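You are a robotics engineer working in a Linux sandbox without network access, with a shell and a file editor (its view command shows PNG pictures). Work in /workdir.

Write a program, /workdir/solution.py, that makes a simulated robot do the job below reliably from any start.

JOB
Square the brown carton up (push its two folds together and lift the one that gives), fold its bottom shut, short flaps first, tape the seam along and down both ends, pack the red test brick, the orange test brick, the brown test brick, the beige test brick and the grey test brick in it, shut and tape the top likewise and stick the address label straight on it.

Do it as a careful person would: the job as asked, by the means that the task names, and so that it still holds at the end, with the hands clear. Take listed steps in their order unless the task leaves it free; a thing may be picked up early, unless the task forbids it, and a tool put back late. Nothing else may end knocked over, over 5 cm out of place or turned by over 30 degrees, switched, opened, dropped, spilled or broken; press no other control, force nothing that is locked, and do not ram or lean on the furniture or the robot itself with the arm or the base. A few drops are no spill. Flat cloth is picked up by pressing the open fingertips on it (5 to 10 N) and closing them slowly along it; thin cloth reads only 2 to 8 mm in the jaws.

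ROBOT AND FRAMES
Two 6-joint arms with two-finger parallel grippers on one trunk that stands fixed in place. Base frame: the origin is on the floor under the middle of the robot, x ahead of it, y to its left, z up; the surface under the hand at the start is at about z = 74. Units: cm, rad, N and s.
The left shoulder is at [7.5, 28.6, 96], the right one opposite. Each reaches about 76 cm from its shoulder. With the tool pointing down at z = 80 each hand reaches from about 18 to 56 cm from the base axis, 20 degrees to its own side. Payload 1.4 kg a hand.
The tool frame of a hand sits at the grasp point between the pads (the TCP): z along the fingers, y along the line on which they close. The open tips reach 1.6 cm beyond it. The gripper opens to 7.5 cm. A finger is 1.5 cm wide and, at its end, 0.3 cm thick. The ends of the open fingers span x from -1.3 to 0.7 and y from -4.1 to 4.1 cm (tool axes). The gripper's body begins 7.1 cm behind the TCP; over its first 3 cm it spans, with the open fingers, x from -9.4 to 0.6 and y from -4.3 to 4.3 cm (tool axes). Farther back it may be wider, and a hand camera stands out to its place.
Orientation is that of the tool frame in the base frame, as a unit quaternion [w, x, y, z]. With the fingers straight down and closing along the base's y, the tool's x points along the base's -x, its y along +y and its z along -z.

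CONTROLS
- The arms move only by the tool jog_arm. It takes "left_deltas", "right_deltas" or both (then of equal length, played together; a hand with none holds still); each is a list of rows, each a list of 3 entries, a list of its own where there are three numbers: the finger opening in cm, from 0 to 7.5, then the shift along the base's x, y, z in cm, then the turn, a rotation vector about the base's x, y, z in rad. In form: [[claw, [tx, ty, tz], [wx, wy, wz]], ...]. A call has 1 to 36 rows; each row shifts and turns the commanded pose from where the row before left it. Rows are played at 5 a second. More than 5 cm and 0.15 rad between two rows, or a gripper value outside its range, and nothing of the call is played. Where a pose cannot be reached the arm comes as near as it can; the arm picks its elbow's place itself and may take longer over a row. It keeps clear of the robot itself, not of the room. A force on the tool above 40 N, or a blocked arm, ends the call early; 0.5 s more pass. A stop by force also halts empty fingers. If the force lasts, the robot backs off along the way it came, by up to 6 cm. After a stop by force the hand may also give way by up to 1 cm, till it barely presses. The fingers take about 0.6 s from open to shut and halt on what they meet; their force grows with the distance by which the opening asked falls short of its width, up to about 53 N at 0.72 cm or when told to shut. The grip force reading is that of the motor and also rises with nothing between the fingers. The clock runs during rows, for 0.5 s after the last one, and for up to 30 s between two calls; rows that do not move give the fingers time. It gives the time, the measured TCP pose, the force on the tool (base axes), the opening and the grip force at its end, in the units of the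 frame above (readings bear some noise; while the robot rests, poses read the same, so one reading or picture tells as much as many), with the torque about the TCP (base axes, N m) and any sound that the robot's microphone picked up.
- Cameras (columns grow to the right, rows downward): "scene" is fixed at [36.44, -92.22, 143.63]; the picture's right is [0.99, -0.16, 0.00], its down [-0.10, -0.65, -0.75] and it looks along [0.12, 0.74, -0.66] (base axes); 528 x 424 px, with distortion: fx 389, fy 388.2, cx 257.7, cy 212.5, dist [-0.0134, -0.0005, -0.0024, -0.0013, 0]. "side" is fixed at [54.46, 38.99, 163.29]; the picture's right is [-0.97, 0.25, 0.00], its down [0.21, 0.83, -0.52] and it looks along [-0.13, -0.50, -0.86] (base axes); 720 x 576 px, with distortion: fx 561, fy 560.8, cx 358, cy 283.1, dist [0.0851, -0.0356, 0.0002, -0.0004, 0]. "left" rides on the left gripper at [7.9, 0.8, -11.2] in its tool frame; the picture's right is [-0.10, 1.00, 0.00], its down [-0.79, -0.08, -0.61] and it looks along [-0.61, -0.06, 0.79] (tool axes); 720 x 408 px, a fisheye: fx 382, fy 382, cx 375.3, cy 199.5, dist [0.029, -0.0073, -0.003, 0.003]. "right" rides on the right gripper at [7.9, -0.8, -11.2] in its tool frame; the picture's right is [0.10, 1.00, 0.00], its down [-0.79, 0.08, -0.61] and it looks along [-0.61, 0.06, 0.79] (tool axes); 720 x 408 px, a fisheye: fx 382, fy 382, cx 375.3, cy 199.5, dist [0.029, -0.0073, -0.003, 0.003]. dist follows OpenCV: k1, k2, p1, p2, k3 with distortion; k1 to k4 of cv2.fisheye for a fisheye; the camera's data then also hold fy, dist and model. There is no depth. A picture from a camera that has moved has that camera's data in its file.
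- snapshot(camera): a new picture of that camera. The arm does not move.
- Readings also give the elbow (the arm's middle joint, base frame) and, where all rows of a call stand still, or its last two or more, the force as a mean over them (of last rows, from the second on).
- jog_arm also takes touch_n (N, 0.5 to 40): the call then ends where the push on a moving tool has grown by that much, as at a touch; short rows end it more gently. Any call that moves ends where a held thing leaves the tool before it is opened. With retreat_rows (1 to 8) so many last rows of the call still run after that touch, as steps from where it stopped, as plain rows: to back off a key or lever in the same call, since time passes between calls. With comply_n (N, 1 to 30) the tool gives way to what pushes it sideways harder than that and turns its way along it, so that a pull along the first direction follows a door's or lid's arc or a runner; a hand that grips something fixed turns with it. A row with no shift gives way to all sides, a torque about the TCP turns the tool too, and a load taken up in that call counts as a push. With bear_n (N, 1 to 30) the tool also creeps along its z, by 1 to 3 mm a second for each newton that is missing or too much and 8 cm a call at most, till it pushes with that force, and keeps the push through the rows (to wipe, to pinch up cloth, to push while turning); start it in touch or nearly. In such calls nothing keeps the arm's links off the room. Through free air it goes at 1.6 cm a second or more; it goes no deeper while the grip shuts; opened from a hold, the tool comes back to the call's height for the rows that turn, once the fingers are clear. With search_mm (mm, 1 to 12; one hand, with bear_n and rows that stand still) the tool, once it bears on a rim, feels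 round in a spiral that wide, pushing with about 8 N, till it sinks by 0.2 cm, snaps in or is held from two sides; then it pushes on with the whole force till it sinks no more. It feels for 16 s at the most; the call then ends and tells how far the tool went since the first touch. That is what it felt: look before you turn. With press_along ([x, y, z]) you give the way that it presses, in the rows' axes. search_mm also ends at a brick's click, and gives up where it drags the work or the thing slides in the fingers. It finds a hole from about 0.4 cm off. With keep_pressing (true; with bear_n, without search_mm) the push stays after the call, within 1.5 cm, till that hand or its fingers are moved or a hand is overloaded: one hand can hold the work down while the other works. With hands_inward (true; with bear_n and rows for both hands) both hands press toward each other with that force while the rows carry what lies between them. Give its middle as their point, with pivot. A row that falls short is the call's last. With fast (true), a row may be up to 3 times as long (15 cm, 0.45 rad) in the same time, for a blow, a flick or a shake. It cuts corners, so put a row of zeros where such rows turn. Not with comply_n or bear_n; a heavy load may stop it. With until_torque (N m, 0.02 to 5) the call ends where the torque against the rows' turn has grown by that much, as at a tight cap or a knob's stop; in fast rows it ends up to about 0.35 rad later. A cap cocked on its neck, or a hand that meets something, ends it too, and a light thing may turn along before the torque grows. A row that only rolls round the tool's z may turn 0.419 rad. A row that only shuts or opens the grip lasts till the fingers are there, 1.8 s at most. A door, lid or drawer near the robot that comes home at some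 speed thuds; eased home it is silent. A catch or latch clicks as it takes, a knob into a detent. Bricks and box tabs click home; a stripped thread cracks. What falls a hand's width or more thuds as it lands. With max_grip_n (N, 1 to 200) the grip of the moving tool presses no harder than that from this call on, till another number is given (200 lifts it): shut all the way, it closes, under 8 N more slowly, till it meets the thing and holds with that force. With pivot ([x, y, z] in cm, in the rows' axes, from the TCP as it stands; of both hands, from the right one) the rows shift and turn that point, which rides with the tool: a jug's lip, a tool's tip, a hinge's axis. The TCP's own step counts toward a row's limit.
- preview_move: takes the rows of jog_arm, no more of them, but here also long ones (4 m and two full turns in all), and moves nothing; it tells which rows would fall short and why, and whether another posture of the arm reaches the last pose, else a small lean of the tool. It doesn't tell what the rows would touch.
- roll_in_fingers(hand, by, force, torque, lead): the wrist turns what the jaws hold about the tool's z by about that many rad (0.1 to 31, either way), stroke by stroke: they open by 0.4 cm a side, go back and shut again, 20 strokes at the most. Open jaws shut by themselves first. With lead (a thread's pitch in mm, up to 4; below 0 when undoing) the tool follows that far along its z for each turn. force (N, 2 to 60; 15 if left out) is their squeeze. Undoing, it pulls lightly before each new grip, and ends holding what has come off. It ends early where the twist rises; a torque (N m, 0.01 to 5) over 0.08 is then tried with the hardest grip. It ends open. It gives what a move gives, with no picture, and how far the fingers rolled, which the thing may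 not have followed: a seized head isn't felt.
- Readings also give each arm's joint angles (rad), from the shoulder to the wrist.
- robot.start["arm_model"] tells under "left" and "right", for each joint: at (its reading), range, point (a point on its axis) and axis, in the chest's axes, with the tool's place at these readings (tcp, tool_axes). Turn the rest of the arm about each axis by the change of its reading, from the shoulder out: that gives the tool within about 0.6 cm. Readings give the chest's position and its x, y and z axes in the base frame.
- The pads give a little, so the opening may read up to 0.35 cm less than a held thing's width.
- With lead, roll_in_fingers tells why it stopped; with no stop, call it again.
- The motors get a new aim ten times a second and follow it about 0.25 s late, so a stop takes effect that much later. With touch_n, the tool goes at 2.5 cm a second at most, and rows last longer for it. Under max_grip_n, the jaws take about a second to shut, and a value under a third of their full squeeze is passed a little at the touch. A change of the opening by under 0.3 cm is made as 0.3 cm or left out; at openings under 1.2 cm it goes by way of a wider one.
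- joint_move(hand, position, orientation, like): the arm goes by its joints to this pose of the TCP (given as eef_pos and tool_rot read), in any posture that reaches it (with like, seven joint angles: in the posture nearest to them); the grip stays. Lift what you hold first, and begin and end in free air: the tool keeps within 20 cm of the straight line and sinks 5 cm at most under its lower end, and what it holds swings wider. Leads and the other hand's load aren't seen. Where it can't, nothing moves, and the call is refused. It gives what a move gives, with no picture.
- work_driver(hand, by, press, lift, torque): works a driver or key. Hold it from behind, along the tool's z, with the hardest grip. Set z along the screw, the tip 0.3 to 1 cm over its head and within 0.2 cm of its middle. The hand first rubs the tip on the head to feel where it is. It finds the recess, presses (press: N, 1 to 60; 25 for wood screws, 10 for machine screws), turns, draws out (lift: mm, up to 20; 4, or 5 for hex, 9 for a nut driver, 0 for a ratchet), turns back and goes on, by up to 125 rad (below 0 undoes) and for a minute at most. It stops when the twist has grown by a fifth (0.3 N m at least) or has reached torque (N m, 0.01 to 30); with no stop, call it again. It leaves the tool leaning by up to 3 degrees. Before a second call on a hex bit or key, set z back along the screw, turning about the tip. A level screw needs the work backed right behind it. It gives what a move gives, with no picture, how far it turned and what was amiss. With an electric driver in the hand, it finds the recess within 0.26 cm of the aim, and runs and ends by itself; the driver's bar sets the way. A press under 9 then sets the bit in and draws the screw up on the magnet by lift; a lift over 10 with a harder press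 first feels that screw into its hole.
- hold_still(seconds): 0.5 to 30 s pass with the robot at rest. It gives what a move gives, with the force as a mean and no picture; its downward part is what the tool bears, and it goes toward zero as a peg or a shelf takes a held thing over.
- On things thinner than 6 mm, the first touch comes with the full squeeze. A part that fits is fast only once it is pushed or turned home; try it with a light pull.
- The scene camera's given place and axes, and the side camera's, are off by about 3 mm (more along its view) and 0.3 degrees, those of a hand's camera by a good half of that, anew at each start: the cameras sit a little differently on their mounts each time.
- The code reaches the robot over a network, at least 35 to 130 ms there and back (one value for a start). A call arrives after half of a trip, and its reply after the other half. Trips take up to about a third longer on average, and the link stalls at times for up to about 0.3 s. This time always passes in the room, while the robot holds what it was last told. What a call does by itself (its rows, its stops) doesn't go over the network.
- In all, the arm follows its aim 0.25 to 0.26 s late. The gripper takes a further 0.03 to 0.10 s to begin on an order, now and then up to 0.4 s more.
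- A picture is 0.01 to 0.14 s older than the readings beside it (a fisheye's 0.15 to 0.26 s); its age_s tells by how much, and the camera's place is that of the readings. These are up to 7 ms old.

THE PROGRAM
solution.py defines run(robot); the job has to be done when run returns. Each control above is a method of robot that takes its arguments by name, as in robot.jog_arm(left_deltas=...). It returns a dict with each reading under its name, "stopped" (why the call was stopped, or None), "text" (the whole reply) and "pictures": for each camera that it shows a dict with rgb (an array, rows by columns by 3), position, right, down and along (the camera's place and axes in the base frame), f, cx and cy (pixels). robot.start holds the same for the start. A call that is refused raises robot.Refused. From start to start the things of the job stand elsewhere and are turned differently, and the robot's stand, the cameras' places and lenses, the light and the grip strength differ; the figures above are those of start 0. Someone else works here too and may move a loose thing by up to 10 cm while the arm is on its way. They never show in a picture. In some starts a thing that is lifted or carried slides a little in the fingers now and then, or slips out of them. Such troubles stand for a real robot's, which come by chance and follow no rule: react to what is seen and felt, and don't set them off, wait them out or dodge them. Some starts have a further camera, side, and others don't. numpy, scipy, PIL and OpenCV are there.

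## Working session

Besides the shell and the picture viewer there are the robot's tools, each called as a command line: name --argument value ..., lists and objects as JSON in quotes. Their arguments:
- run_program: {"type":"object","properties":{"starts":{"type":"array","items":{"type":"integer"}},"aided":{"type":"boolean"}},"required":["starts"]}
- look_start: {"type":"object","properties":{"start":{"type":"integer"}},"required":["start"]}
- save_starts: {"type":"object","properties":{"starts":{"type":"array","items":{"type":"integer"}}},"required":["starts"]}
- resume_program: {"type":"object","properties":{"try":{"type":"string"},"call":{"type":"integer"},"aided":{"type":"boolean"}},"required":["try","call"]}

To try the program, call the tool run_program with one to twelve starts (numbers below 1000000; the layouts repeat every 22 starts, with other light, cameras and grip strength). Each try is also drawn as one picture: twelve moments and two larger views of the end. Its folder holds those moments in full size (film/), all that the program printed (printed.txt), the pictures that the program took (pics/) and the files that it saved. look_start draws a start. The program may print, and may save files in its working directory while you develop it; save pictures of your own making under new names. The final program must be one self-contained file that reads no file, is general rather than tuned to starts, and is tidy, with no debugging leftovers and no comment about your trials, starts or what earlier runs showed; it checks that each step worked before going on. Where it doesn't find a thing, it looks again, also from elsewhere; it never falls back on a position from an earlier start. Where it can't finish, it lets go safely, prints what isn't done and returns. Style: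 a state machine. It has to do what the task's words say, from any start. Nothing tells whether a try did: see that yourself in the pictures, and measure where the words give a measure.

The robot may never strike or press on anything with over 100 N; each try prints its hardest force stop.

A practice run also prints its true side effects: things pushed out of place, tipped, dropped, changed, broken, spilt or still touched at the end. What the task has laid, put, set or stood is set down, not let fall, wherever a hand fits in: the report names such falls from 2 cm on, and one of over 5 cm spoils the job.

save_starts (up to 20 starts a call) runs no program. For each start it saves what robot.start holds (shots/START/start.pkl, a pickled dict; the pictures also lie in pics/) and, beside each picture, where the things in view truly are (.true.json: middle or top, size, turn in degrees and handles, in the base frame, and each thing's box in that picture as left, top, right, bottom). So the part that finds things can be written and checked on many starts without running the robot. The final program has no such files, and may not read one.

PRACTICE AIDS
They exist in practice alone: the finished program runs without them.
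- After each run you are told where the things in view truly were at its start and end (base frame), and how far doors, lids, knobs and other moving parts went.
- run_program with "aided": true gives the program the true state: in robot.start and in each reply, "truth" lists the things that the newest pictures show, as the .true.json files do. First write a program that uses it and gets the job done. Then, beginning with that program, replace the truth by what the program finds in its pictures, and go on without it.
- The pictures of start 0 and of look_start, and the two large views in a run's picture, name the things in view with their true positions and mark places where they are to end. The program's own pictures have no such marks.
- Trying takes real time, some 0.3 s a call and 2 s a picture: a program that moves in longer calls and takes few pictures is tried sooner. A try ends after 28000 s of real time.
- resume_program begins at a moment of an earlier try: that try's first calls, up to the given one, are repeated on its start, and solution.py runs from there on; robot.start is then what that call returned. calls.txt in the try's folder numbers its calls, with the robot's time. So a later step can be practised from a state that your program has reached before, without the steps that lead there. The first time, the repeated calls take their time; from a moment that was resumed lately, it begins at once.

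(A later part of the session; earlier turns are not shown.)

```bash
cd /workdir && cat src/b_rig.py src/h_flaps.py src/z_job.py
```

```text
class Rig:
    """Both arms: keeps track of the poses aimed at and plays paths as rows, with the joints' friction made up for."""

    FRICTION = vec(0.27, 0.9, 0.35, 0.57, 0.47, 0.42)  # degrees by which each joint trails its command
    SAG = vec(0, 0.15, -0.8, 0, 0, 0)

    def __init__(self, robot):
        self.robot = robot
        self.last = robot.start
        self.aim = {h: self.pose(h) for h in HANDS}
        self.sent = {h: self.reading(h) for h in HANDS}
        self.drag = {h: np.zeros(6) for h in HANDS}
        self.claw = {h: OPEN for h in HANDS}

    def reading(self, hand):
        w, x, y, z = self.last[hand + "_tool_rot"]
        return Pose(self.last[hand + "_eef_pos"], Rotation.from_quat([x, y, z, w]).as_matrix())

    def joints(self, hand):
        return np.degrees(np.delete(self.last[hand + "_joint angles"], 2))

    def pose(self, hand):
        return ARMS[hand].chain(self.joints(hand) + ARMS[hand].offsets)[0]

    def calibrate(self, hand, error):
        arm = ARMS[hand]
        motors = arm.solve(self.aim[hand])[0] - arm.offsets
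        arm.calibrate(error)
        self.aim[hand] = arm.chain(motors + arm.offsets)[0]

    def force(self, hand):
        return np.array(self.last.get(hand + "_mean force", self.last[hand + "_wrist_force"]))

    def width(self, hand):
        return self.last[hand + "_grip_width"]

    def commands(self, hand, poses):
        """What to command for these poses: each joint leads by its friction, in the way that it goes."""
        arm, out = ARMS[hand], []
        low, high = (arm.LIMITS + arm.RESERVE / 2).T
        before = arm.solve(self.aim[hand])[0]
        for pose in poses:
            q = arm.solve(pose)[0]
            self.drag[hand] = np.clip(self.drag[hand] + np.clip(3 * (q - before), -0.7, 0.7), -1, 1)
            motors = q - arm.offsets + self.drag[hand] * self.FRICTION + self.SAG
            out.append(NOMINAL[hand].chain(np.clip(motors, low, high))[0])
            before = q
        return out

    def even(self, paths):
        """The same paths with every step that is too long for a row split up."""
        out, before = {h: [] for h in paths}, dict(self.aim)
        for step in zip(*paths.values()):
            gaps = [before[h].gap(pose) for h, (pose, _) in zip(paths, step)]
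            n = max(1, *(math.ceil(max(d / 3.6, a / 6.5)) for d, a in gaps))
            for h, (pose, claw) in zip(paths, step):
                out[h] += [(before[h].towards(pose, (i + 1) / n), claw) for i in range(n)]
                before[h] = pose
        return out

    def play(self, paths, **options):
        """Plays, for each hand named, a list of (pose, opening), one a row. Tells whether all rows ran."""
        paths = {h: [(ARMS[h].nearest(pose), claw) for pose, claw in path] for h, path in paths.items()}
        count = max(len(path) for path in paths.values())
        paths = self.even({h: list(path) + [path[-1]] * (count - len(path)) for h, path in paths.items()})
        count = max(len(path) for path in paths.values())
        calls = -(-count // 36)
        size = -(-count // calls)
        for first in range(0, count, size):
            parts = {h: path[first:first + size] for h, path in paths.items()}
            sent = {h: self.commands(h, [pose for pose, _ in part]) for h, part in parts.items()}
            rows = {h + "_deltas": [[float(claw), (b.p - a.p).tolist(), rotvec(b.R @ a.R.T).tolist()]
                                    for a, b, (_, claw) in zip([self.sent[h]] + sent[h], sent[h], part)]
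                    for h, part in parts.items()}
            self.last = self.robot.jog_arm(**rows, **options)
            short = re.search(r"out of reach.*?row (\d+)", self.last["text"])
            row = int(short[1]) - 1 if short else -1
            for hand, part in parts.items():
                self.aim[hand], self.sent[hand], self.claw[hand] = part[row][0], sent[hand][row], part[row][1]
                if self.last["stopped"]:
                    self.aim[hand], self.sent[hand] = self.pose(hand), self.reading(hand)
            if self.last["stopped"] or short:
                return False
        return True

    def move(self, speed=3.0, spin=6.0, rest=1, claws=None, options=None, **goals):
        """Takes the hands named through their poses in straight lines, in step with each other."""
        goals = {h: [g] if isinstance(g, Pose) else list(g) for h, g in goals.items()}
        claws = {**self.claw, **(claws or {})}
        paths = {h: [] for h in goals}
        here = dict(self.aim)
        for k in range(max(len(g) for g in goals.values())):
            there = {h: g[min(k, len(g) - 1)] for h, g in goals.items()}
            gaps = [here[h].gap(there[h]) for h in goals]
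            n = max(1, *(math.ceil(max(d / speed, a / spin) - 1e-6) for d, a in gaps))
            for h in goals:
                paths[h] += [(here[h].towards(there[h], (i + 1) / n), claws[h]) for i in range(n)]
            here = there
        return self.play({h: path + [path[-1]] * rest for h, path in paths.items()}, **(options or {}))

    def grip(self, hand, claw, rows=3, **options):
        return self.play({hand: [(self.aim[hand], claw)] * rows}, **options)

    def wait(self, seconds):
        self.last = self.robot.hold_still(seconds=seconds)

    def glide(self, claws=None, **goals):
        """Takes the hands named through their poses with every joint turning evenly."""
        claws, paths = {**self.claw, **(claws or {})}, {}
        for hand, goal in goals.items():
            stops = [self.aim[hand], *([goal] if isinstance(goal, Pose) else goal)]
            poses = [pose for a, b in zip(stops, stops[1:]) for pose in ARMS[hand].swing(a, b)]
            paths[hand] = [(pose, claws[hand]) for pose in poses + poses[-1:]]
        return self.play(paths)

    def settle(self, within=0.35, **expected):
        """In free air, corrects the command till the tools are read where they are expected."""
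        expected = {hand: ARMS[hand].nearest(pose) for hand, pose in expected.items()}
        for _ in range(2):
            goals = {}
            for hand, pose in expected.items():
                distance, angle = self.pose(hand).gap(pose)
                if distance > within or angle > 2:
                    goals[hand] = self.aim[hand]
                    self.aim[hand] = self.pose(hand) * pose.inv() * self.aim[hand]
                    self.sent[hand] = self.commands(hand, [self.aim[hand]])[0]
            if not goals:
                break
            self.move(**goals, speed=1.5)



CREASE = 45


def on_flap(out, angle, radius, lift=0.0):
    """A point over a flap's outer face and that face's normal, in the carton's frame.

    out is the way that the flap's wall faces; angle is 0 for an open flap and 90 for a shut one."""
    hinge = LONG * out if out[0] else SHORT * out - 0.4 * Z
    fold = turn(np.cross(out, Z), angle)
    return hinge + fold @ (radius * Z + lift * out), fold @ out


class Folding(Squaring):
    """Folding the upper flaps of the standing carton."""

    @property
    def box(self):
        return rim(self.upright, self.carton.numbers)

    def at(self, hand, R, point, force=(0, 0, 0)):
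        """The command that holds the fingertips at a point of the carton, pushing with a force."""
        return ARMS[hand].lean(self.box * tip(R, point), self.box.R @ vec(*force))

    def bearing(self, force, most=8.4):
        """The command with which the left hand bears on the carton with a force, or as much of it as the soft arm allows."""
        force = self.box.R @ vec(*force)
        reach = self.rest.gap(ARMS["left"].lean(self.rest, force))[0]
        return ARMS["left"].lean(self.rest, force * min(1.0, most / max(reach, 1e-6)))

    def bear_down(self, pose, push):
        """Presses the left fingertips down at a pose, from the height at which they are read to be."""
        self.rest = pose.shifted((self.rig.pose("left")(TIP) - pose(TIP)) * Z)
        return self.rig.move(left=self.bearing((0, 0, -push)), speed=1, rest=2)

    def ready(self, claws, **poses):
        """Takes the hands to their poses by the standing carton, poses(), and makes sure that it has not been moved."""
        before = self.box
        for hand, pose in poses.items():
            self.travel(hand, pose, claws[hand])
        self.rig.settle(**poses)
        if not self.look(self.carton, "scene", *poses, count=60):
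            raise Setback("the carton was not where it had been", "seek_carton")
        distance, angle = before.gap(self.box)
        if distance > 2 or angle > 7:
            raise Setback("the carton has been moved", "seek_carton")

    def poke(self, hand, side, angle, push=0.0, lift=0.5):
        """The closed fingertips on the short flap at the left (side 1) or the right (side -1)."""
        point, normal = on_flap(side * Y, angle, 6.5, lift)
        if hand == "left":
            R = heading(-88, 24, -X)
        elif side < 0:
            R = plumb(np.interp(angle, [0, 90, 148], [32, 18, 10]), np.interp(angle, [0, 90, 148], [5, -16, -20]))
        else:
            R = plumb(np.interp(angle, [40, 90, 148], [25, 18, 10]), np.interp(angle, [40, 90, 148], [-18, -5, 8]))
        return self.at(hand, R, point, -push * normal)

    def by_right_flap(self, angle, radius=5.0, down=0.0):
        """The right hand with the right short flap between its fingers."""
        R = turn(-X, angle) @ turn(Y, -25) @ frame(-Z, -X)
        pose = self.at("right", R, on_flap(-Y, angle, radius)[0], (0, 0, -down))
        return pose.turned(turn(Z, self.carton.numbers[3] - 90), self.box(-SHORT * Y))

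    def crease_flaps(self):
        """The open tube shears away from a push. So the right hand pinches its short flap, slides the carton to the work
        place and bends that flap in, which wedges the walls square; then the left hand bends the other one as far."""
        rig = self.rig
        self.ready({"left": OPEN, "right": 5}, left=VIEW_CARTON["left"], right=self.by_right_flap(min(self.carton.numbers[7], CREASE), 11))
        _, at_left, _, at_right = np.minimum(self.carton.numbers[4:], CREASE)
        rig.move(right=[self.by_right_flap(at_right, radius) for radius in (10, 5)], speed=1.2)
        rig.grip("right", 0)
        self.note("pinched %.2f" % rig.width("right"))
        if rig.width("right") < 0.12:
            raise Setback("the short flap is not in the fingers", "seek_carton")
        self.carton.numbers[:4] = *self.work_place(), 90
        rig.move(right=self.by_right_flap(at_right, down=0.3), speed=1, spin=3)
        rig.move(right=[self.by_right_flap(angle, down=1.5) for angle in np.linspace(at_right, CREASE + 3, 5)], speed=1, spin=4, rest=2)
        self.note("rolled")
        self.travel("left", self.poke("left", 1, at_left, lift=4.5), 0)
        rig.move(left=[self.poke("left", 1, angle, 3.5) for angle in np.linspace(at_left, CREASE, 4)], speed=1, rest=4)
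        self.note("creased")
        rig.move(left=self.poke("left", 1, 24, lift=4), right=[self.by_right_flap(angle, down=0.5) for angle in (34, 24)], speed=1.2, spin=4)
        rig.grip("right", 4)
        rig.move(right=self.by_right_flap(24, 11), speed=2)
        self.carton.numbers[[5, 7]] = 24

    def short_flaps(self):
        """Folds both short flaps in together, then each in turn far past shut, so that they stay down."""
        rig, deepest = self.rig, 132 if self.upright else 147
        _, at_left, _, at_right = np.minimum(self.carton.numbers[4:], 40)
        self.ready({"left": 0, "right": 0}, right=self.poke("right", -1, at_right, lift=4), left=self.poke("left", 1, at_left, lift=4))
        sweep = [(a, f) for a, f in ((-10, 0), (0, 0), (15, 3), (30, 4), (50, 4), (70, 4), (88, 3)) if a > min(at_left, at_right) - 8]
        rig.move(left=[self.poke("left", 1, a, f) for a, f in sweep], right=[self.poke("right", -1, a, f) for a, f in sweep], speed=1)
        self.note("both")
        rig.move(right=[self.poke("right", -1, a, 4) for a in (110, 125, deepest)], speed=1)
        rig.wait(8)
        self.note("right over")
        rig.move(right=[self.poke("right", -1, a) for a in (120, 90, 65)], left=[self.poke("left", 1, a) for a in (70, 45, 25)], speed=1.5)
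        back = self.at("left", heading(-88, 14, -X), (0, LENGTH / 2 + 0.5, -3))
        rig.move(left=[self.poke("left", 1, 0, lift=4), back.shifted(2 * self.box.R[:, 1]), back])
        rig.move(right=[self.poke("right", 1, 40, lift=5), self.poke("right", 1, 40)])
        rig.move(right=[self.poke("right", 1, a, 4) for a in (65, 90, 110, 125, deepest)], speed=1)
        rig.wait(8)
        self.note("left over")
        rig.move(right=[self.poke("right", 1, a) for a in (120, 90, 65)], speed=1.5)
        rig.move(right=rig.aim["right"].shifted(9 * Z), left=back.shifted(6 * self.box.R[:, 1] + 5 * Z))
        self.carton.numbers[[5, 7]] = self.carton.expected[[5, 7]] = 82
        self.inspect()
        if self.carton.numbers[[5, 7]].min() < 70:
            raise Setback("the short flaps do not stay down")

    def on_near(self, across, height, dip, force=(0, 0, 0)):
        return self.at("right", heading(12, dip), (across, -3, height), force)

    def on_far(self, angle, roll, opening=0.0, radius=7.0, force=(0, 0, 0), along=8.0, dip=20):
        """The left hand with its far finger on the far flap, rolled with it by so much."""
        rolled = turn(-Y, roll)
        point = on_flap(X, angle, radius, 0.17)[0] + along * Y - rolled @ X * max(opening, 0.35) / 2
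        return self.at("left", rolled @ heading(-90, dip), point, force)

    def long_flaps(self):
        """The left hand pinches the far flap, the right pushes the near one down, and the left folds its own and holds both."""
        rig, far = self.rig, min(self.carton.numbers[4], 55)
        self.ready({"left": OPEN, "right": 0}, right=self.on_near(-13, 8, 45), left=self.on_far(far, far, along=16))
        rig.move(left=self.on_far(far, far), right=self.on_near(-12, 7.3, 45), speed=1.5)
        rig.move(left=self.on_far(far, far, force=(0, 0, -1)), claws={"left": 0}, rest=3)
        self.note("pinched %.2f" % rig.width("left"))
        if rig.width("left") < 0.12:
            raise Setback("the far flap is not in the fingers", "seek_carton")
        upright = far if far > 25 else 0
        rig.move(left=self.on_far(upright, upright, force=(0, 0, -1)), speed=1, rest=2)
        held = rig.pose("left").inv() * self.box

        def follow():
            pinch = (self.box * held.inv())(TIP)
            box = self.box.turned(turn(Z, wrap(yaw_of(rig.pose("left") * held) - yaw_of(self.box))), pinch)
            self.carton.numbers[:3] = *(box.p + rig.pose("left")(TIP) - pinch)[:2], yaw_of(box)
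            self.note("follow %s" % self.carton.numbers[:3].round(1))

        def push(*steps):
            firm = upright == 0
            rig.move(right=[self.on_near(across, height, dip, (ahead * firm, 0, -down)) for across, height, dip, ahead, down in steps],
                     left=[self.on_far(upright, upright, force=(-ahead * firm, 0, -1)) for *_, ahead, _ in steps], speed=1, rest=2)

        push((-9, 7.3, 45, 2, 0), (-5.5, 6.5, 45, 6, 2), (-3, 4, 50, 4, 5))
        follow()
        push((-3, 0.3, 55, 0, 8))
        follow()
        rig.move(left=[self.on_far(a, a + 6, force=(0, 0, -1)) for a in (20, 40, 60, 72) if a > upright], speed=1, spin=5, rest=15)
        self.note("far 72")
        rig.move(left=[self.on_far(a, a, force=(0, 0, -1)) for a in (58, 45)], speed=1, spin=5)
        rig.play({"left": [(self.on_far(45, roll, w, 7.5, (-1, 0, -1)), w) for roll, w in zip(np.linspace(45, 0, 10), np.linspace(1.5, 6, 10))]})
        self.note("opened")
        for angle, dip, force, w in ((45, 24, 0, 6), (60, 30, 4, 5), (75, 36, 5, 4), (90, 42, 6, 4)):
            normal = on_flap(X, angle, 0)[1]
            rig.move(left=self.on_far(angle, 0, w, 7, -force * normal, 6, dip).shifted(0.6 * Z), claws={"left": w}, speed=1)
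        for _ in range(2):
            self.bear_down(self.box * tip(heading(-90, 42), (0, 6, 0)), 11)
        self.note("pressed")
        rig.move(right=[self.on_near(-5, 6, 50), self.on_near(-10, 10, 50).shifted(-8 * Y)])
        self.carton.numbers[3:] = self.carton.expected[3:] = 90
        self.travel("right", VIEW_CARTON["right"], OPEN)
        if not self.look(self.carton, "scene", *HANDS, count=60) or self.carton.numbers[[4, 6]].min() < 80:
            raise Setback("the long flaps are not shut", "seek_carton")


class Job(Taping):
    """The state machine. A state that works out leads to the one that it returns, or else to the next in NEXT."""

    NEXT = {"survey": "clear_gun", "clear_gun": "slide_carton", "slide_carton": "open_carton", "open_carton": "square",
            "square": "stand_up", "stand_up": "stage_gun", "stage_gun": "crease_flaps", "crease_flaps": "short_flaps",
            "short_flaps": "long_flaps",
            "long_flaps": "tape", "tape": "done"}
    MOST_VISITS = 7

    def back_off(self):
        """Takes the load off the hands and draws empty ones back from whatever they are at."""
        rig = self.rig
        for hand in HANDS:
            pose = rig.pose(hand)
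            if self.loads[hand] or (rig.aim[hand].gap(pose)[0] < 1.5 and clearance(self.balls(hand, pose), self.surroundings()) > 2):
                continue
            rig.move(**{hand: pose}, speed=1.5, claws={hand: max(rig.claw[hand], 2.5)})
            rig.move(**{hand: (pose * Pose(-4 * Z)).shifted(3 * Z)}, speed=1.5)

    def seek_gun(self):
        """Looks for the gun all over its side of the table, then goes back to the step that needed it."""
        self.travel("right", VIEWS[0][1].shifted(vec(0, -4, 2) + self.tries * vec(4, -3, 1)), OPEN)
        self.rig.wait(0.5)
        found = self.find_gun(self.eyes.shoot(*self.eyes.fixed, "right"), 180)
        if not found:
            raise Setback("the tape gun was not found")
        self.gun = found
        return self.broken_off

    def seek_carton(self):
        """Finds where the carton is and which way up, and picks the step that goes on from there."""
        for hand in HANDS:
            self.travel(hand, VIEW_CARTON[hand].shifted(vec(-2, 0, 2) * (1 + self.tries)), OPEN)
        self.rig.wait(0.5)
        shots, here = self.eyes.shoot(*self.eyes.errors), self.carton.numbers[:3]
        guesses = [Thing(tube_shape, (*here, angle), (20,), hinges=[3]) for angle in (2, 40, 85)]
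        guesses += [standing(False, here, (0, angle, 0, angle)) for angle in (0, 82) if self.visits["stand_up"]]
        found = [thing for thing in guesses if self.eyes.refind(thing, shots, 100, wide=15)]
        if not found:
            raise Setback("the carton was not found")
        self.carton = max(found, key=lambda thing: thing.matched ** 2 / thing.seen)
        if self.carton.shape is not tube_shape:
            return "stage_gun"
        angle = self.carton.numbers[3]
        return "slide_carton" if angle < 8 else "square" if angle < 74 else "stand_up"

    def work(self, state="survey"):
        while state != "done":
            self.visits[state] += 1
            if self.visits[state] > self.MOST_VISITS:
                return state
            self.note("== %s t%.0f" % (state, self.rig.last["time"]), plain=True)
            self.tries = self.failures[state]
            try:
                state = getattr(self, state)() or self.NEXT[state]
            except Setback as setback:
                print(f"{state}: {setback}")
                self.failures[state] += 1
                if not state.startswith("seek"):
                    self.broken_off = state
                state = setback.state or state
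                self.back_off()
            if self.note("next", state=state): return state
        return state
```

```bash
cd /workdir && cat src/a_base.py src/c_clear.py src/c_shapes.py
```

```text
import itertools
import math
import re
from collections import Counter
from functools import lru_cache, partial

import cv2
import numpy as np
from scipy.optimize import least_squares
from scipy.spatial.transform import Rotation

X, Y, Z = np.eye(3)
HANDS = ("left", "right")
OPEN = 7.5
TABLE = 74.0
TIP = np.array([0, 0, 1.6])


def vec(*v):
    return np.array(v, float)


def unit(v):
    v = np.asarray(v, float)
    return v / np.linalg.norm(v)


def from_rotvec(v):
    return cv2.Rodrigues(np.array(v, float))[0]


def rotvec(R):
    return Rotation.from_matrix(R).as_rotvec()


def turn(axis, degrees):
    """Rotation matrix about an axis."""
    return from_rotvec(unit(axis) * math.radians(degrees))


def frame(z, x_hint):
    """Tool axes with the fingers along z and the camera's side towards x_hint."""
    z = unit(z)
    x = unit(np.asarray(x_hint, float) - z * np.dot(x_hint, z))
    return np.column_stack([x, np.cross(z, x), z])


def wrap(degrees, period=360.0):
    return (degrees + period / 2) % period - period / 2


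class Pose:
    """A place and axes; a * b chains two poses, a(points) maps points."""

    def __init__(self, p=(0, 0, 0), R=None):
        self.p = np.array(p, float)
        self.R = np.eye(3) if R is None else np.array(R, float)

    def __mul__(self, other):
        return Pose(self.p + self.R @ other.p, self.R @ other.R)

    def __call__(self, points):
        return np.asarray(points, float) @ self.R.T + self.p

    def inv(self):
        return Pose(-self.R.T @ self.p, self.R.T)

    def shifted(self, d):
        return Pose(self.p + np.asarray(d, float), self.R)

    def turned(self, R, about=None):
        about = self.p if about is None else np.asarray(about, float)
        return Pose(about + R @ (self.p - about), R @ self.R)

    def towards(self, other, t):
        return Pose(self.p + t * (other.p - self.p), from_rotvec(t * rotvec(other.R @ self.R.T)) @ self.R)

    def gap(self, other):
        """Distance in cm and angle in degrees to another pose."""
        return np.linalg.norm(other.p - self.p), math.degrees(np.linalg.norm(rotvec(other.R @ self.R.T)))


class Arm:
    """The six joints of one arm in closed form; the left arm mirrors the right."""

    LIMITS = np.array([[-148, 173], [-88, 118], [14, 175], [-88, 88], [2, 178], [-118, 118]], float)
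    RESERVE = np.array([[3, -3], [3, -3], [12, -3], [3, -3], [3, -3], [3, -3]], float)
    SPRINGS = np.radians([8000, 8000, 8000, 1000, 1000, 1000])  # N cm per degree
    UPPER, FORE, FORE_TILT, WRIST, HAND, OFFSET = 26.4, 25.22, 13.76, 7.4, 16.63, 4.4

    def __init__(self, hand, error=np.zeros(9)):
        self.sign = 1 if hand == "right" else -1
        self.calibrate(error)

    def calibrate(self, error):
        """error holds the degrees by which each joint stands beyond its reading, then the tool's shift in mid reach."""
        self.offsets = np.array(error[:6], float)
        self.limits = self.LIMITS + self.offsets[:, None]
        self.base = vec(6, -30 * self.sign, 96)
        middle = Pose((38, -18 * self.sign, 85), frame(-Z, -X))
        self.base = self.base + middle.p + error[6:9] - self.chain(self.solve(middle)[0] + self.offsets)[0].p

    def solve(self, pose):
        """Joint angles in degrees for a pose, and the reach left over in cm."""
        x, _, z = pose.R.T
        wrist = pose.p - self.OFFSET * x - self.HAND * z - self.base
        out = unit(vec(wrist[0], wrist[1], 0))
        pitch = math.atan2(-z[2], z @ out)
        yaw = math.asin(np.clip(z @ np.cross(Z, out), -1, 1))
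        under = -math.sin(pitch) * out - math.cos(pitch) * Z
        roll = math.atan2(np.cross(under, x) @ z, under @ x)
        r, h = wrist @ out - 2 - self.WRIST * math.cos(pitch), wrist[2] + self.WRIST * math.sin(pitch)
        span = math.hypot(r, h)
        bend = math.acos(np.clip((span ** 2 - self.UPPER ** 2 - self.FORE ** 2) / (2 * self.UPPER * self.FORE), -1, 1))
        lean = math.atan2(r, h) - math.atan2(self.FORE * math.sin(bend), self.UPPER + self.FORE * math.cos(bend))
        swing, lean, bend, pitch, yaw, roll = np.degrees([math.atan2(out[1], out[0]), lean, bend, pitch, yaw, roll])
        elbow = bend + self.FORE_TILT
        q = vec(self.sign * swing, lean, elbow, wrap(pitch - lean - elbow + 90), 90 - self.sign * yaw, self.sign * roll)
        return q, self.UPPER + self.FORE - span

    def chain(self, q):
        """The tool's pose at these joint angles, with each joint's axis and a point on it."""
        s = self.sign
        R, at = turn(Z, s * q[0]), self.base
        axes, points = [s * Z], [at]
        links = [(2 * X, Y, q[1]), (self.UPPER * Z, Y, q[2] - 90),
                 (self.FORE * (turn(Y, -self.FORE_TILT) @ X), Y, q[3]),
                 (self.WRIST * X, -s * Z, q[4] - 90), (0 * X, s * X, q[5])]
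        for link, axis, angle in links:
            at = at + R @ link
            axes.append(R @ axis)
            points.append(at)
            R = R @ turn(axis, angle)
        tool = Pose(at, R) * Pose((self.HAND, 0, -self.OFFSET), frame(X, -Z))
        return tool, np.array(axes), np.array(points)

    def lean(self, pose, force, at=None):
        """The command under which the soft arm rests at a pose while it exerts a force at a point."""
        q, _ = self.solve(pose)
        tool, axes, points = self.chain(q)
        at = pose(TIP) if at is None else at
        bent = self.chain(q + np.cross(axes, at - points) @ force / self.SPRINGS)[0]
        return bent * tool.inv() * pose

    def nearest(self, pose):
        """The pose itself if it is within reach, else one that keeps its fingertips and gives up some of its turn."""
        low, high = (self.limits + self.RESERVE).T
        q, spare = self.solve(pose)
        if spare > 0 and (low <= q).all() and (q <= high).all():
            return pose

        def miss(angles):
            tool = self.chain(angles)[0]
            return np.r_[tool(TIP) - pose(TIP), 4 * rotvec(tool.R @ pose.R.T)]

        return self.chain(least_squares(miss, np.clip(q, low + 0.1, high - 0.1), bounds=(low, high), max_nfev=25).x)[0]

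    def swing(self, start, end):
        """The poses, one a row, on the way from one pose to another with every joint turning evenly."""
        a, b = (self.solve(self.nearest(pose))[0] for pose in (start, end))
        count = max(1, math.ceil(np.abs(b - a).max() / 6))
        return [self.chain(a + (i + 1) / count * (b - a))[0] for i in range(count)]

    def margin(self, *poses):
        """Degrees to the nearest joint limit over these poses; a cm of spare reach counts as ten."""
        worst = np.inf
        for pose in poses:
            q, spare = self.solve(pose)
            worst = min(worst, (q - self.limits[:, 0]).min(), (self.limits[:, 1] - q).min(), 10 * spare)
        return worst


ARMS = {hand: Arm(hand) for hand in HANDS}  # as they truly are, once calibrated
NOMINAL = {hand: Arm(hand) for hand in HANDS}  # as the robot takes them to be


def tip(R, point):
    """The tool pose with these axes whose fingertips are at a point."""
    return Pose(np.asarray(point, float) - R @ TIP, R)


def heading(azimuth, dip, camera=-Z):
    """Tool axes with the fingers pointing along an azimuth and so many degrees below the horizon."""
    return frame(turn(Z, azimuth) @ turn(Y, dip) @ X, camera)


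def plumb(ahead, left):
    """Tool axes with the camera to the left and the fingers pointing down, swung ahead and left by so many degrees."""
    return turn(Y, -ahead) @ turn(X, left) @ frame(-Z, Y)


def level(point, yaw):
    return Pose(point, turn(Z, yaw))


def yaw_of(pose):
    return math.degrees(math.atan2(pose.R[1, 0], pose.R[0, 0]))


def nudge(step):
    """A small pose from a shift in cm and a rotation vector in degrees."""
    return Pose(step[:3], from_rotvec(np.radians(step[3:6])))


class Block:
    """An upright or tilted box that the hands keep clear of."""

    def __init__(self, pose, size):
        self.pose, self.half = pose, np.asarray(size, float) / 2

    def distance(self, points):
        q = np.abs(self.pose.inv()(points)) - self.half
        return np.linalg.norm(np.maximum(q, 0), axis=-1) + np.minimum(q.max(-1), 0)


def blocks_of(parts):
    """A block round each of a thing's parts."""
    return [Block(pose * Pose((prism.corners.min(0) + prism.corners.max(0)) / 2), np.ptp(prism.corners, axis=0)) for pose, prism in parts]


@lru_cache(maxsize=64)
def finger_balls(opening):
    """Spheres (x, y, z, radius) in the tool frame that fill the two wedge-shaped fingers."""
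    balls = []
    for t in np.linspace(0, 1, 9):
        r = 0.15 + 1.2 * t
        for x in np.linspace(0.7 - r, -1.3 - 8.1 * t + r, 2 + int(4 * t)):
            balls += [(x, side * (opening / 2 + r), 1.45 - 8.4 * t, r) for side in (1, -1)]
    return np.array(balls)


def arm_balls(hand, pose, opening):
    """Spheres in the base frame that fill the fingers, the hand, its camera, the wrist and the forearm."""
    arm = ARMS[hand]
    own = [(x, y, -8.6, 1.6) for x in (-7.9, -5.6, -3.2, -0.9) for y in (-2.8, 0, 2.8)]
    own += [(-4.4, 0, z, 3.1) for z in (-11.5, -14)]
    own += [(x, -0.1 * arm.sign * x, -11.8, 0.7) for x in np.linspace(0, 7, 6)] + [(8.6, -0.8 * arm.sign, -12.1, 2.0)]
    balls = np.vstack([finger_balls(opening), own])
    balls[:, :3] = pose(balls[:, :3])
    _, axes, at = arm.chain(arm.solve(pose)[0])
    up, fore = -arm.sign * axes[4], unit(turn(axes[2], arm.FORE_TILT) @ (at[3] - at[2]))
    rest = [(*at[4], 3.6), (*(at[4] + 4 * up), 3.4), (*(at[4] + 7.5 * up), 3.0), (*at[3], 4.0)]
    rest += [(*(at[3] - t * fore), 3.2) for t in np.linspace(4, 24, 6)]
    rest += [(*(at[1] + t * (at[2] - at[1])), 4.2) for t in np.linspace(0, 1, 7)]
    return np.vstack([balls, rest])


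def clearance(balls, blocks):
    """The least gap between spheres and blocks."""
    return min(((block.distance(balls[:, :3]) - balls[:, 3]).min() for block in blocks), default=np.inf)


def apart(balls, others):
    """The least gap between two sets of spheres."""
    return (np.linalg.norm(balls[:, None, :3] - others[:, :3], axis=2) - balls[:, 3:] - others[:, 3]).min()


PLATE = Block(Pose((3.5, 0, 87)), (27, 88, 5))  # the arms' own mounting plate


def ease(hand, *poses):
    """The least margin, in degrees, to the arm's limits; a cm of room to the robot's own body counts as five."""
    worst = ARMS[hand].margin(*poses)
    for pose in poses:
        balls = arm_balls(hand, pose, 3)
        worst = min(worst, 5 * min(apart(balls[:-13], balls[-7:]), clearance(balls[:-7], [PLATE]) - 1))
    return worst


# Colours as the logarithms of red over green and green over blue, lit and shaded, with the range of the
# logarithm of brightness. All are taken relative to the table, which cancels the light and the camera's cast.
COLOURS = {
    "card": ((0.29, 0.39), (0.36, 0.50), (-1.0, 0.6)),
    "red": ((0.70, 0.22), (0.95, 0.29), (-1.4, 0.1)),
    "orange": ((0.58, 0.52), (0.69, 0.74), (-1.2, 0.3)),
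    "brown": ((0.33, 0.25), (0.45, 0.35), (-1.4, -0.1)),
    "beige": ((0.22, 0.39), (0.26, 0.48), (-0.7, 0.6)),
    "grey": ((0.11, 0.09), (0.10, 0.07), (-0.9, 0.3)),
    "white": ((0.06, 0.04), (0.14, 0.12), (0.35, 1.2)),
    "plastic": ((0.75, 0.05), (1.25, 0.25), (-1.0, 0.5)),
    "tape": ((0.38, 0.55), (0.62, 1.00), (-1.0, 0.5)),
    "hole": (None, None, (-9, -0.8)),
}


def likeness(features, colour):
    """From 0 to 1: how well pixels (brightness and two colour ratios) match a colour."""
    lit, shaded, (dark, bright) = COLOURS[colour]
    miss = (np.maximum(dark - features[..., 0], 0) + np.maximum(features[..., 0] - bright, 0)) ** 2 / 0.2 ** 2
    if lit:
        span, off = np.float32(shaded) - np.float32(lit), features[..., 1:] - np.float32(lit)
        off = off - np.clip(off @ span / (span @ span), 0, 1)[..., None] * span
        miss = miss + (off ** 2).sum(-1) / (0.045 + 0.1 * math.hypot(*lit)) ** 2
    return np.exp(-0.5 * miss ** 1.5)


class Prism:
    """A convex outline, counter-clockwise in the x-y plane, drawn out along z; it keeps points along its edges."""

    def __init__(self, outline, low, high, colour, spacing=0.8):
        outline = np.array(outline, float)
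        n = len(outline)
        sides = np.roll(outline, -1, 0) - outline
        normals = np.array([unit((dy, -dx, 0)) for dx, dy in sides])
        self.normals = np.vstack([normals, -Z, Z])
        self.offsets = np.r_[(normals[:, :2] * outline).sum(1), -low, high]
        self.corners = np.array([(*p, z) for z in (low, high) for p in outline])
        self.colour = colour
        edges = [(i + k * n, (i + 1) % n + k * n, i, n + k) for i in range(n) for k in (0, 1)]
        edges += [(i, i + n, i, (i - 1) % n) for i in range(n) if high - low > spacing]
        marks = []
        for a, b, *faces in edges:
            a, b = self.corners[a], self.corners[b]
            count = max(1, round(np.linalg.norm(b - a) / spacing))
            marks += [(*(a + (k + 0.5) / count * (b - a)), *unit(b - a), *faces) for k in range(count)]
        marks = np.array(marks)
        self.points, self.ways, self.faces = marks[:, :3], marks[:, 3:6], marks[:, 6:].astype(int)

    def contour(self, eye):
        """The edge points on the outline as seen from a place, and the way out across it at each."""
        front = (self.normals @ eye > self.offsets)[self.faces]
        keep = front[:, 0] != front[:, 1]
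        points = self.points[keep]
        out = np.cross(self.ways[keep], points - eye)
        out *= np.sign((out * self.normals[self.faces[keep]].sum(1)).sum(1))[:, None]
        return points, out / np.maximum(np.linalg.norm(out, axis=1), 1e-9)[:, None]

    def hit(self, eye, points):
        """At what fraction of the way from the eye to each point the ray enters; infinite where it misses."""
        rates = (points - eye) @ self.normals.T
        at = (self.offsets - self.normals @ eye) / np.where(np.abs(rates) < 1e-9, 1e-9, rates)
        enter, leave = np.where(rates < 0, at, 0).max(1), np.where(rates < 0, np.inf, at).min(1)
        return np.where(enter < leave, enter, np.inf)


def slab(xs, ys, zs, colour, spacing=0.8):
    return Prism([(xs[0], ys[0]), (xs[1], ys[0]), (xs[1], ys[1]), (xs[0], ys[1])], *zs, colour, spacing)


def disc(x, y, radius, zs, colour, sides=24):
    angles = np.linspace(0, 2 * np.pi, sides, endpoint=False)
    return Prism(np.c_[x + radius * np.cos(angles), y + radius * np.sin(angles)], *zs, colour, 1.5)


# The carton's frame lies in the middle of its upper opening: x across the seam and away from the robot, y along it.
LENGTH, WIDTH, WALL, FLAP, BOARD = 24.7, 17.7, 10.1, 8.6, 0.35
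SHORT, LONG = 12.2, 8.7  # from the middle to the hinges of the short and the long flaps
SKIN = (-BOARD / 2, BOARD / 2)
WALLS = (slab(SKIN, (-12.2, 12.2), (-WALL, 0), "card", 1.0), slab(SKIN, (-8.7, 8.7), (0.3 - WALL, -0.3), "card", 1.0))
FLAPS = (slab(SKIN, (-11.9, 11.9), (0, FLAP), "card", 1.0), slab(SKIN, (-8.2, 8.2), (0, FLAP), "card", 1.0))
SPREAD, SHUT = (0, 0, 0, 0), (90, 90, 90, 90)


def carton(pose, upper, lower, angle=90):
    """The carton's panels; its flaps' angles go far, left, near, right, and angle is that between its walls."""
    across = 17 * (turn(Z, angle) @ -Y)
    near_left, near_right = vec(-8.5, 12, 0), vec(-8.5, -12, 0)
    corners = (near_right + across, near_left + across, near_left, near_right)
    parts = []
    for i in range(4):
        a, b = corners[i], corners[(i + 1) % 4]
        out = unit(np.cross(b - a, Z))
        wall = pose * Pose((a + b) / 2 + BOARD / 2 * out, frame(Z, out))
        sunk = BOARD * (i % 2)
        parts += [(wall, WALLS[i % 2]), (wall * Pose(-sunk * Z, turn(Y, -upper[i])), FLAPS[i % 2]),
                  (wall * Pose((sunk - WALL) * Z, turn(Y, 180 + lower[i])), FLAPS[i % 2])]
    return parts


LYING = Pose((-WALL / 2, 0, WIDTH / 2), turn(Y, -90))  # the carton's frame above the middle of the wall it lies on

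BRICK = vec(9.0, 4.2, 3.2)
BRICK_COLOURS = ("red", "orange", "brown", "beige", "grey")
BRICK_BODIES = {c: slab(*np.outer(BRICK, (-0.5, 0.5)), c, 0.6) for c in BRICK_COLOURS}
BRICK_HOLES = [disc(x, 0, 0.7, (1.58, 1.62), "hole", 10) for x in (-2.6, 0, 2.6)]


def brick(pose, colour):
    return [(pose, part) for part in (BRICK_BODIES[colour], *BRICK_HOLES)]


# The gun's frame lies in its roller: x from the handle towards the roller, y towards the roll.
ROLLER, ROLL, BALANCE = 1.2, vec(-10.45, 5.9, 0), vec(-12, 5, 0)
HANDLE = [(a * x, a * y) for a in (1, -1) for x, y in ((1.05, -1.3), (1.05, 1.3), (0.75, 1.6), (-0.75, 1.6))]
GUN = [(Pose((0, 3.2, 0), frame(X, Y)), Prism(HANDLE, -29.2, -16.6, "plastic")),
       (Pose(ROLL), disc(0, 0, 5.33, (-2.4, 2.5), "tape")), (Pose(ROLL), disc(0, 0, 3.6, (2.5, 2.55), "plastic")),
       (Pose(), disc(0, 0, ROLLER, (2.5, 2.6), "hole", 12))]

LABEL = slab((-5.7, 5.7), (-3.8, 3.8), (-0.02, 0.02), "white")
LABEL_HEIGHT, FEEDER = 7.5, vec(11.8, 12, 7.5)


def gun_lying(x, y, yaw):
    """The gun on its side with the middle of its roll at a place on the table."""
    return level((x, y, TABLE + 2.9), yaw) * Pose(-ROLL)


def on_table(numbers, height=0.0):
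    return level((*numbers[:2], TABLE + height), numbers[2])


def flat_shape(numbers):
    return carton(on_table(numbers) * LYING, SPREAD, SPREAD, 2)


def tube_shape(numbers):
    """The carton lying with both ends open; the fourth number is the angle between its walls."""
    return carton(on_table(numbers) * LYING, SPREAD, SPREAD, numbers[3])


def rim(taped, numbers):
    """The frame of the standing carton, which rests on its taped bottom or else on the edges of its open flaps."""
    return on_table(numbers, WALL + (BOARD if taped else FLAP))


def standing_shape(taped, numbers):
    """After the place and the angle between the walls come the angles of the upper flaps."""
    return carton(rim(taped, numbers) * Pose((0, 8.5 * math.cos(math.radians(numbers[3])), 0)), numbers[4:], SHUT if taped else SPREAD, numbers[3])


def brick_shape(colour, numbers):
    return brick(on_table(numbers, BRICK[2] / 2), colour)


def gun_shape(numbers):
    return [(gun_lying(*numbers) * pose, part) for pose, part in GUN]


def label_shape(numbers):
    return [(on_table(numbers, LABEL_HEIGHT), LABEL)]
```

```bash
cd /workdir && cat src/e_job.py src/f_gun.py
```

```text
class Setback(Exception):
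    """A step did not work out; the state named, or else the same one, is to be tried next."""

    def __init__(self, reason, state=None):
        super().__init__(reason)
        self.state = state


def other(hand):
    return HANDS[hand == "left"]


def body_points(parts):
    """Spheres of no size along the edges of a thing's parts."""
    points = np.vstack([pose(prism.points[::2]) for pose, prism in parts])
    return np.c_[points, np.zeros(len(points))]


VIEWS = (  # poses of the left and the right hand from which their cameras cover the table
    (Pose((33, 24, 100), heading(-5, 72)), Pose((33, -52, 100), heading(-15, 75))),
    (Pose((42, 28, 98), frame((0.2, -0.2, -1), Y)), Pose((44, -28, 98), frame((0.25, 0, -1), Y))),
    (Pose((42, 6, 98), frame((0.3, 0, -1), (-0.5, -1, 0))), Pose((38, -44, 97), heading(55, 62))),
    (Pose((40, 10, 97), heading(-72, 52)), Pose((28, -36, 97), heading(10, 52))),
)


REST = {"left": Pose((34, 20, 108), heading(-40, 40)), "right": Pose((28, -52, 108), heading(10, 40))}
ROOM = [Block(Pose((55, -20, TABLE - 5)), (66, 200, 10)), Block(Pose((83, 0, 90)), (20, 80, 40))]  # the table, the instruction card


class Bench:
    """What is known about the things on the table, and the ways of finding them."""

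    def __init__(self, robot):
        self.robot, self.rig = robot, Rig(robot)
        self.eyes = Eyes(robot, self.rig)
        self.carton = self.gun = self.label = self.gun_grip = None
        self.bricks, self.upright = {}, False
        self.visits, self.failures, self.tries, self.broken_off = Counter(), Counter(), 0, None
        self.loads = {hand: [] for hand in HANDS}  # the parts of what each hand holds, in its own frame

    def find_bricks(self, shots):
        for colour in BRICK_COLOURS:
            if colour not in self.bricks:
                spots = self.eyes.spots(colour, shots, (22, 78, -25, 52), TABLE + 2.5, 4, 3)
                guesses = [Thing(partial(brick_shape, colour), (*spot, 0)) for spot in spots]
                found = self.eyes.best(guesses, shots, 3, 90, 0.75, self.carton.parts())
                if found and found.sure(20 * math.sqrt(len(shots))):
                    self.bricks[colour] = found

    def find_gun(self, shots, spin=60):
        spots = self.eyes.spots("plastic", shots, (28, 85, -92, -20), TABLE + 5.5, 5, 3)
        found = self.eyes.best([Thing(gun_shape, (*spot, 15)) for spot in spots], shots, 2.25, spin, 0.75, self.carton.parts())
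        return found if found and found.sure(40) else None

    def find_label(self, shots):
        spots = self.eyes.spots("white", shots, (46, 76, -15, 35), TABLE + LABEL_HEIGHT, 6, 4)
        found = self.eyes.best([Thing(label_shape, (*spot, 0)) for spot in spots], shots, 3, 50, 0.75)
        return found if found and found.sure(60, 0.7) else None

    def survey(self):
        """Looks at the table from several sides, finds everything and calibrates the arms on it."""
        rig, eyes = self.rig, self.eyes
        shots = [eyes.develop(name, picture) for name, picture in rig.last.get("pictures", {}).items() if name in eyes.errors]
        self.bricks = {}
        for left, right in VIEWS:
            lower = -2.0 * self.tries * Z
            rig.glide(left=left.shifted(lower), right=right.shifted(lower))
            rig.wait(0.5)
            shots += eyes.shoot("scene", *HANDS)
        fixed = [shot for shot in shots if shot.name not in HANDS]
        self.carton = eyes.best([Thing(flat_shape, (45, -17, 10))], fixed[-2:], 21, 32, 1.5)
        if not self.carton.sure(60):
            raise Setback("the carton was not found")
        self.find_bricks(fixed[:4])
        self.gun = self.find_gun(fixed[-2:])
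        if not eyes.calibrate([t for t in (self.carton, self.gun, *self.bricks.values()) if t], shots):
            raise Setback("the hands' cameras could not be matched with the table")
        self.bricks = {colour: thing for colour, thing in self.bricks.items() if thing.sure(150, 0.65)}
        self.find_bricks(shots)
        self.gun = self.gun if self.gun and self.gun.sure(150) else self.find_gun(shots)
        self.label = self.find_label(shots)
        if not self.gun or not self.label or len(self.bricks) < len(BRICK_COLOURS):
            raise Setback("not everything was found")
        self.gun_home = self.gun.numbers.copy()

    def obstacles(self, *but):
        """Blocks for the bricks on the table and the label feeder."""
        blocks = [Block(on_table(t.numbers, BRICK[2] / 2), BRICK) for colour, t in self.bricks.items() if colour not in but]
        return blocks + [Block(on_table(self.label.numbers, FEEDER[2] / 2) * Pose(2.6 * X), FEEDER)]

    def surroundings(self):
        """Blocks for all that a hand has to keep clear of."""
        gun = [] if self.gun_grip else blocks_of(self.gun.parts()[:2] + self.gun.parts()[3:])
        return ROOM + self.obstacles() + gun + blocks_of(self.carton.parts())

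    def balls(self, hand, pose, claw=None):
        """Spheres that fill an arm and what it holds."""
        balls = arm_balls(hand, pose, self.rig.claw[hand] if claw is None else claw)
        if self.loads[hand]:
            balls = np.vstack([balls, body_points([(pose * place, prism) for place, prism in self.loads[hand]])])
        return balls

    def travel(self, hand, goal, claw=None):
        """Takes a hand to a pose by the plainest route that keeps clear of the things and of the other arm."""
        rig, blocks, start = self.rig, self.surroundings(), self.rig.aim[hand]
        claw = rig.claw[hand] if claw is None else claw
        others = self.balls(other(hand), rig.aim[other(hand)])

        @lru_cache(maxsize=None)
        def room(a, b):
            poses = ARMS[hand].swing(a, b)
            sweep = [self.balls(hand, pose, claw) for pose in poses]
            return min(clearance(np.vstack(sweep), blocks), min(apart(balls, others) for balls in sweep[::-2]) - 2, ease(hand, *poses[::-2]) / 5 + 1)

        leaving, arriving = ([[], [end.shifted(6 * Z)], [end.shifted(13 * Z)], [(end * Pose(-7 * Z)).shifted(4 * Z)]] for end in (start, goal))
        routes = [a + via + b + [goal] for via in ([], [REST[hand]]) for a in leaving for b in arriving]
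        enough, best = min(2.5, room(goal, goal) - 0.2), (-np.inf, None)
        for route in sorted(routes, key=len):
            gap = min(room(a, b) for a, b in zip([start] + route, route))
            if gap > best[0] + 0.2:
                best = (gap, route)
            if gap >= enough:
                break
        self.note("travel %s %.1f via %d" % (hand, best[0], len(best[1]) - 1), quiet=best[0] >= 1.5)
        if not rig.glide(claws={hand: claw}, **{hand: best[1]}) and rig.aim[hand].gap(ARMS[hand].nearest(goal))[0] > 2:
            raise Setback(f"the {hand} arm did not get through")

    def look(self, thing, *cameras, count=40, others=()):
        """Fits a thing to new pictures from the cameras named, and if they don't show it, from all cameras."""
        shots = self.eyes.shoot(*cameras)
        if self.eyes.refind(thing, shots, count, others):
            return True
        shots += self.eyes.shoot(*(name for name in self.eyes.errors if name not in cameras))
        return self.eyes.refind(thing, shots, count, others)

    def approach(self, hand, thing, hover, claw, cameras=None, others=()):
        """Takes a hand to its pose by a thing, hover(), and follows the thing if it is seen to lie elsewhere."""
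        for _ in range(4):
            pose = hover()
            self.travel(hand, pose, claw)
            self.rig.settle(**{hand: pose})
            if not self.look(thing, *(cameras or [hand]), others=others):
                return False
            distance, angle = pose.gap(hover())
            if distance < 1.5 and angle < 8:
                return True
        return False


GUN_WEIGHT = 5.0
WORK = Pose((-19.3, 3.2, -0.4), frame(turn(Y, -15) @ -Z, X))  # the grip for taping, with the camera towards the roller
CARRY = [Pose((-20.3, 3.2, -0.4), frame(turn(Y, -tilt) @ -Z, -X)) for tilt in (20, 30, 42)]  # grips for moving the gun
PARKING = ((43, -60, 30), (41, -66, 20), (48, -72, 0), (48, -78, -10))  # the first two suit both kinds of grip


class Gun(Bench):
    """Picking the tape gun up and laying it down, always with the right hand."""

    def with_gun(self, gun):
        """The command under which the hand carries the gun at a pose."""
        return ARMS["right"].lean(gun * self.gun_grip, GUN_WEIGHT * Z, gun(BALANCE))

    def holds_gun(self):
        return 1.6 < self.rig.width("right") < 3.4 and self.rig.claw["right"] == 0

    def reach(self, grip, *places):
        """The least margin of the arm's joints for a grip on the gun lying at these places."""
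        return ARMS["right"].margin(*((gun_lying(*place) * grip).shifted(rise * Z) for place in places for rise in (0, 7)))

    def take_gun(self, grip, rise=3.0):
        rig = self.rig

        def hold():
            return gun_lying(*self.gun.numbers) * grip

        if not self.approach("right", self.gun, lambda: hold().shifted(7 * Z), 6):
            raise Setback("the tape gun was not where it had been", "seek_gun")
        rig.move(right=[hold().shifted(3.5 * Z), hold()], speed=1.5, rest=2)
        rig.grip("right", 0)
        self.gun_grip, lying = grip, gun_lying(*self.gun.numbers)
        self.loads["right"] = [(grip.inv() * pose, prism) for pose, prism in GUN]
        if self.holds_gun():
            rig.move(right=[self.with_gun(lying), self.with_gun(lying.shifted(rise * Z))], speed=1)
        self.check_gun()

    def check_gun(self):
        if not self.holds_gun():
            self.rig.grip("right", 6)
            self.gun_grip, self.loads["right"] = None, []
            self.rig.move(right=self.rig.aim["right"].shifted(8 * Z))
            raise Setback("the tape gun is not in the hand", "seek_gun")

    def lay_gun(self, place):
        rig, lying = self.rig, gun_lying(*place)
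        self.travel("right", self.with_gun(lying.shifted(3 * Z)))
        self.check_gun()
        rig.settle(right=lying.shifted(3 * Z) * self.gun_grip)
        rig.move(right=[self.with_gun(lying.shifted(0.3 * Z)), lying * self.gun_grip], speed=0.7, rest=2)
        rig.grip("right", 6)
        self.gun_grip, self.loads["right"] = None, []
        rig.move(right=rig.aim["right"].shifted(7 * Z), speed=2, rest=2)
        self.gun.numbers = vec(*place)
        if not self.look(self.gun, "right"):
            raise Setback("the tape gun is not where it was laid", "seek_gun")

    def move_gun(self, place):
        self.take_gun(max(CARRY, key=lambda grip: min(self.reach(grip, self.gun.numbers, place), 20)))
        self.lay_gun(place)
```

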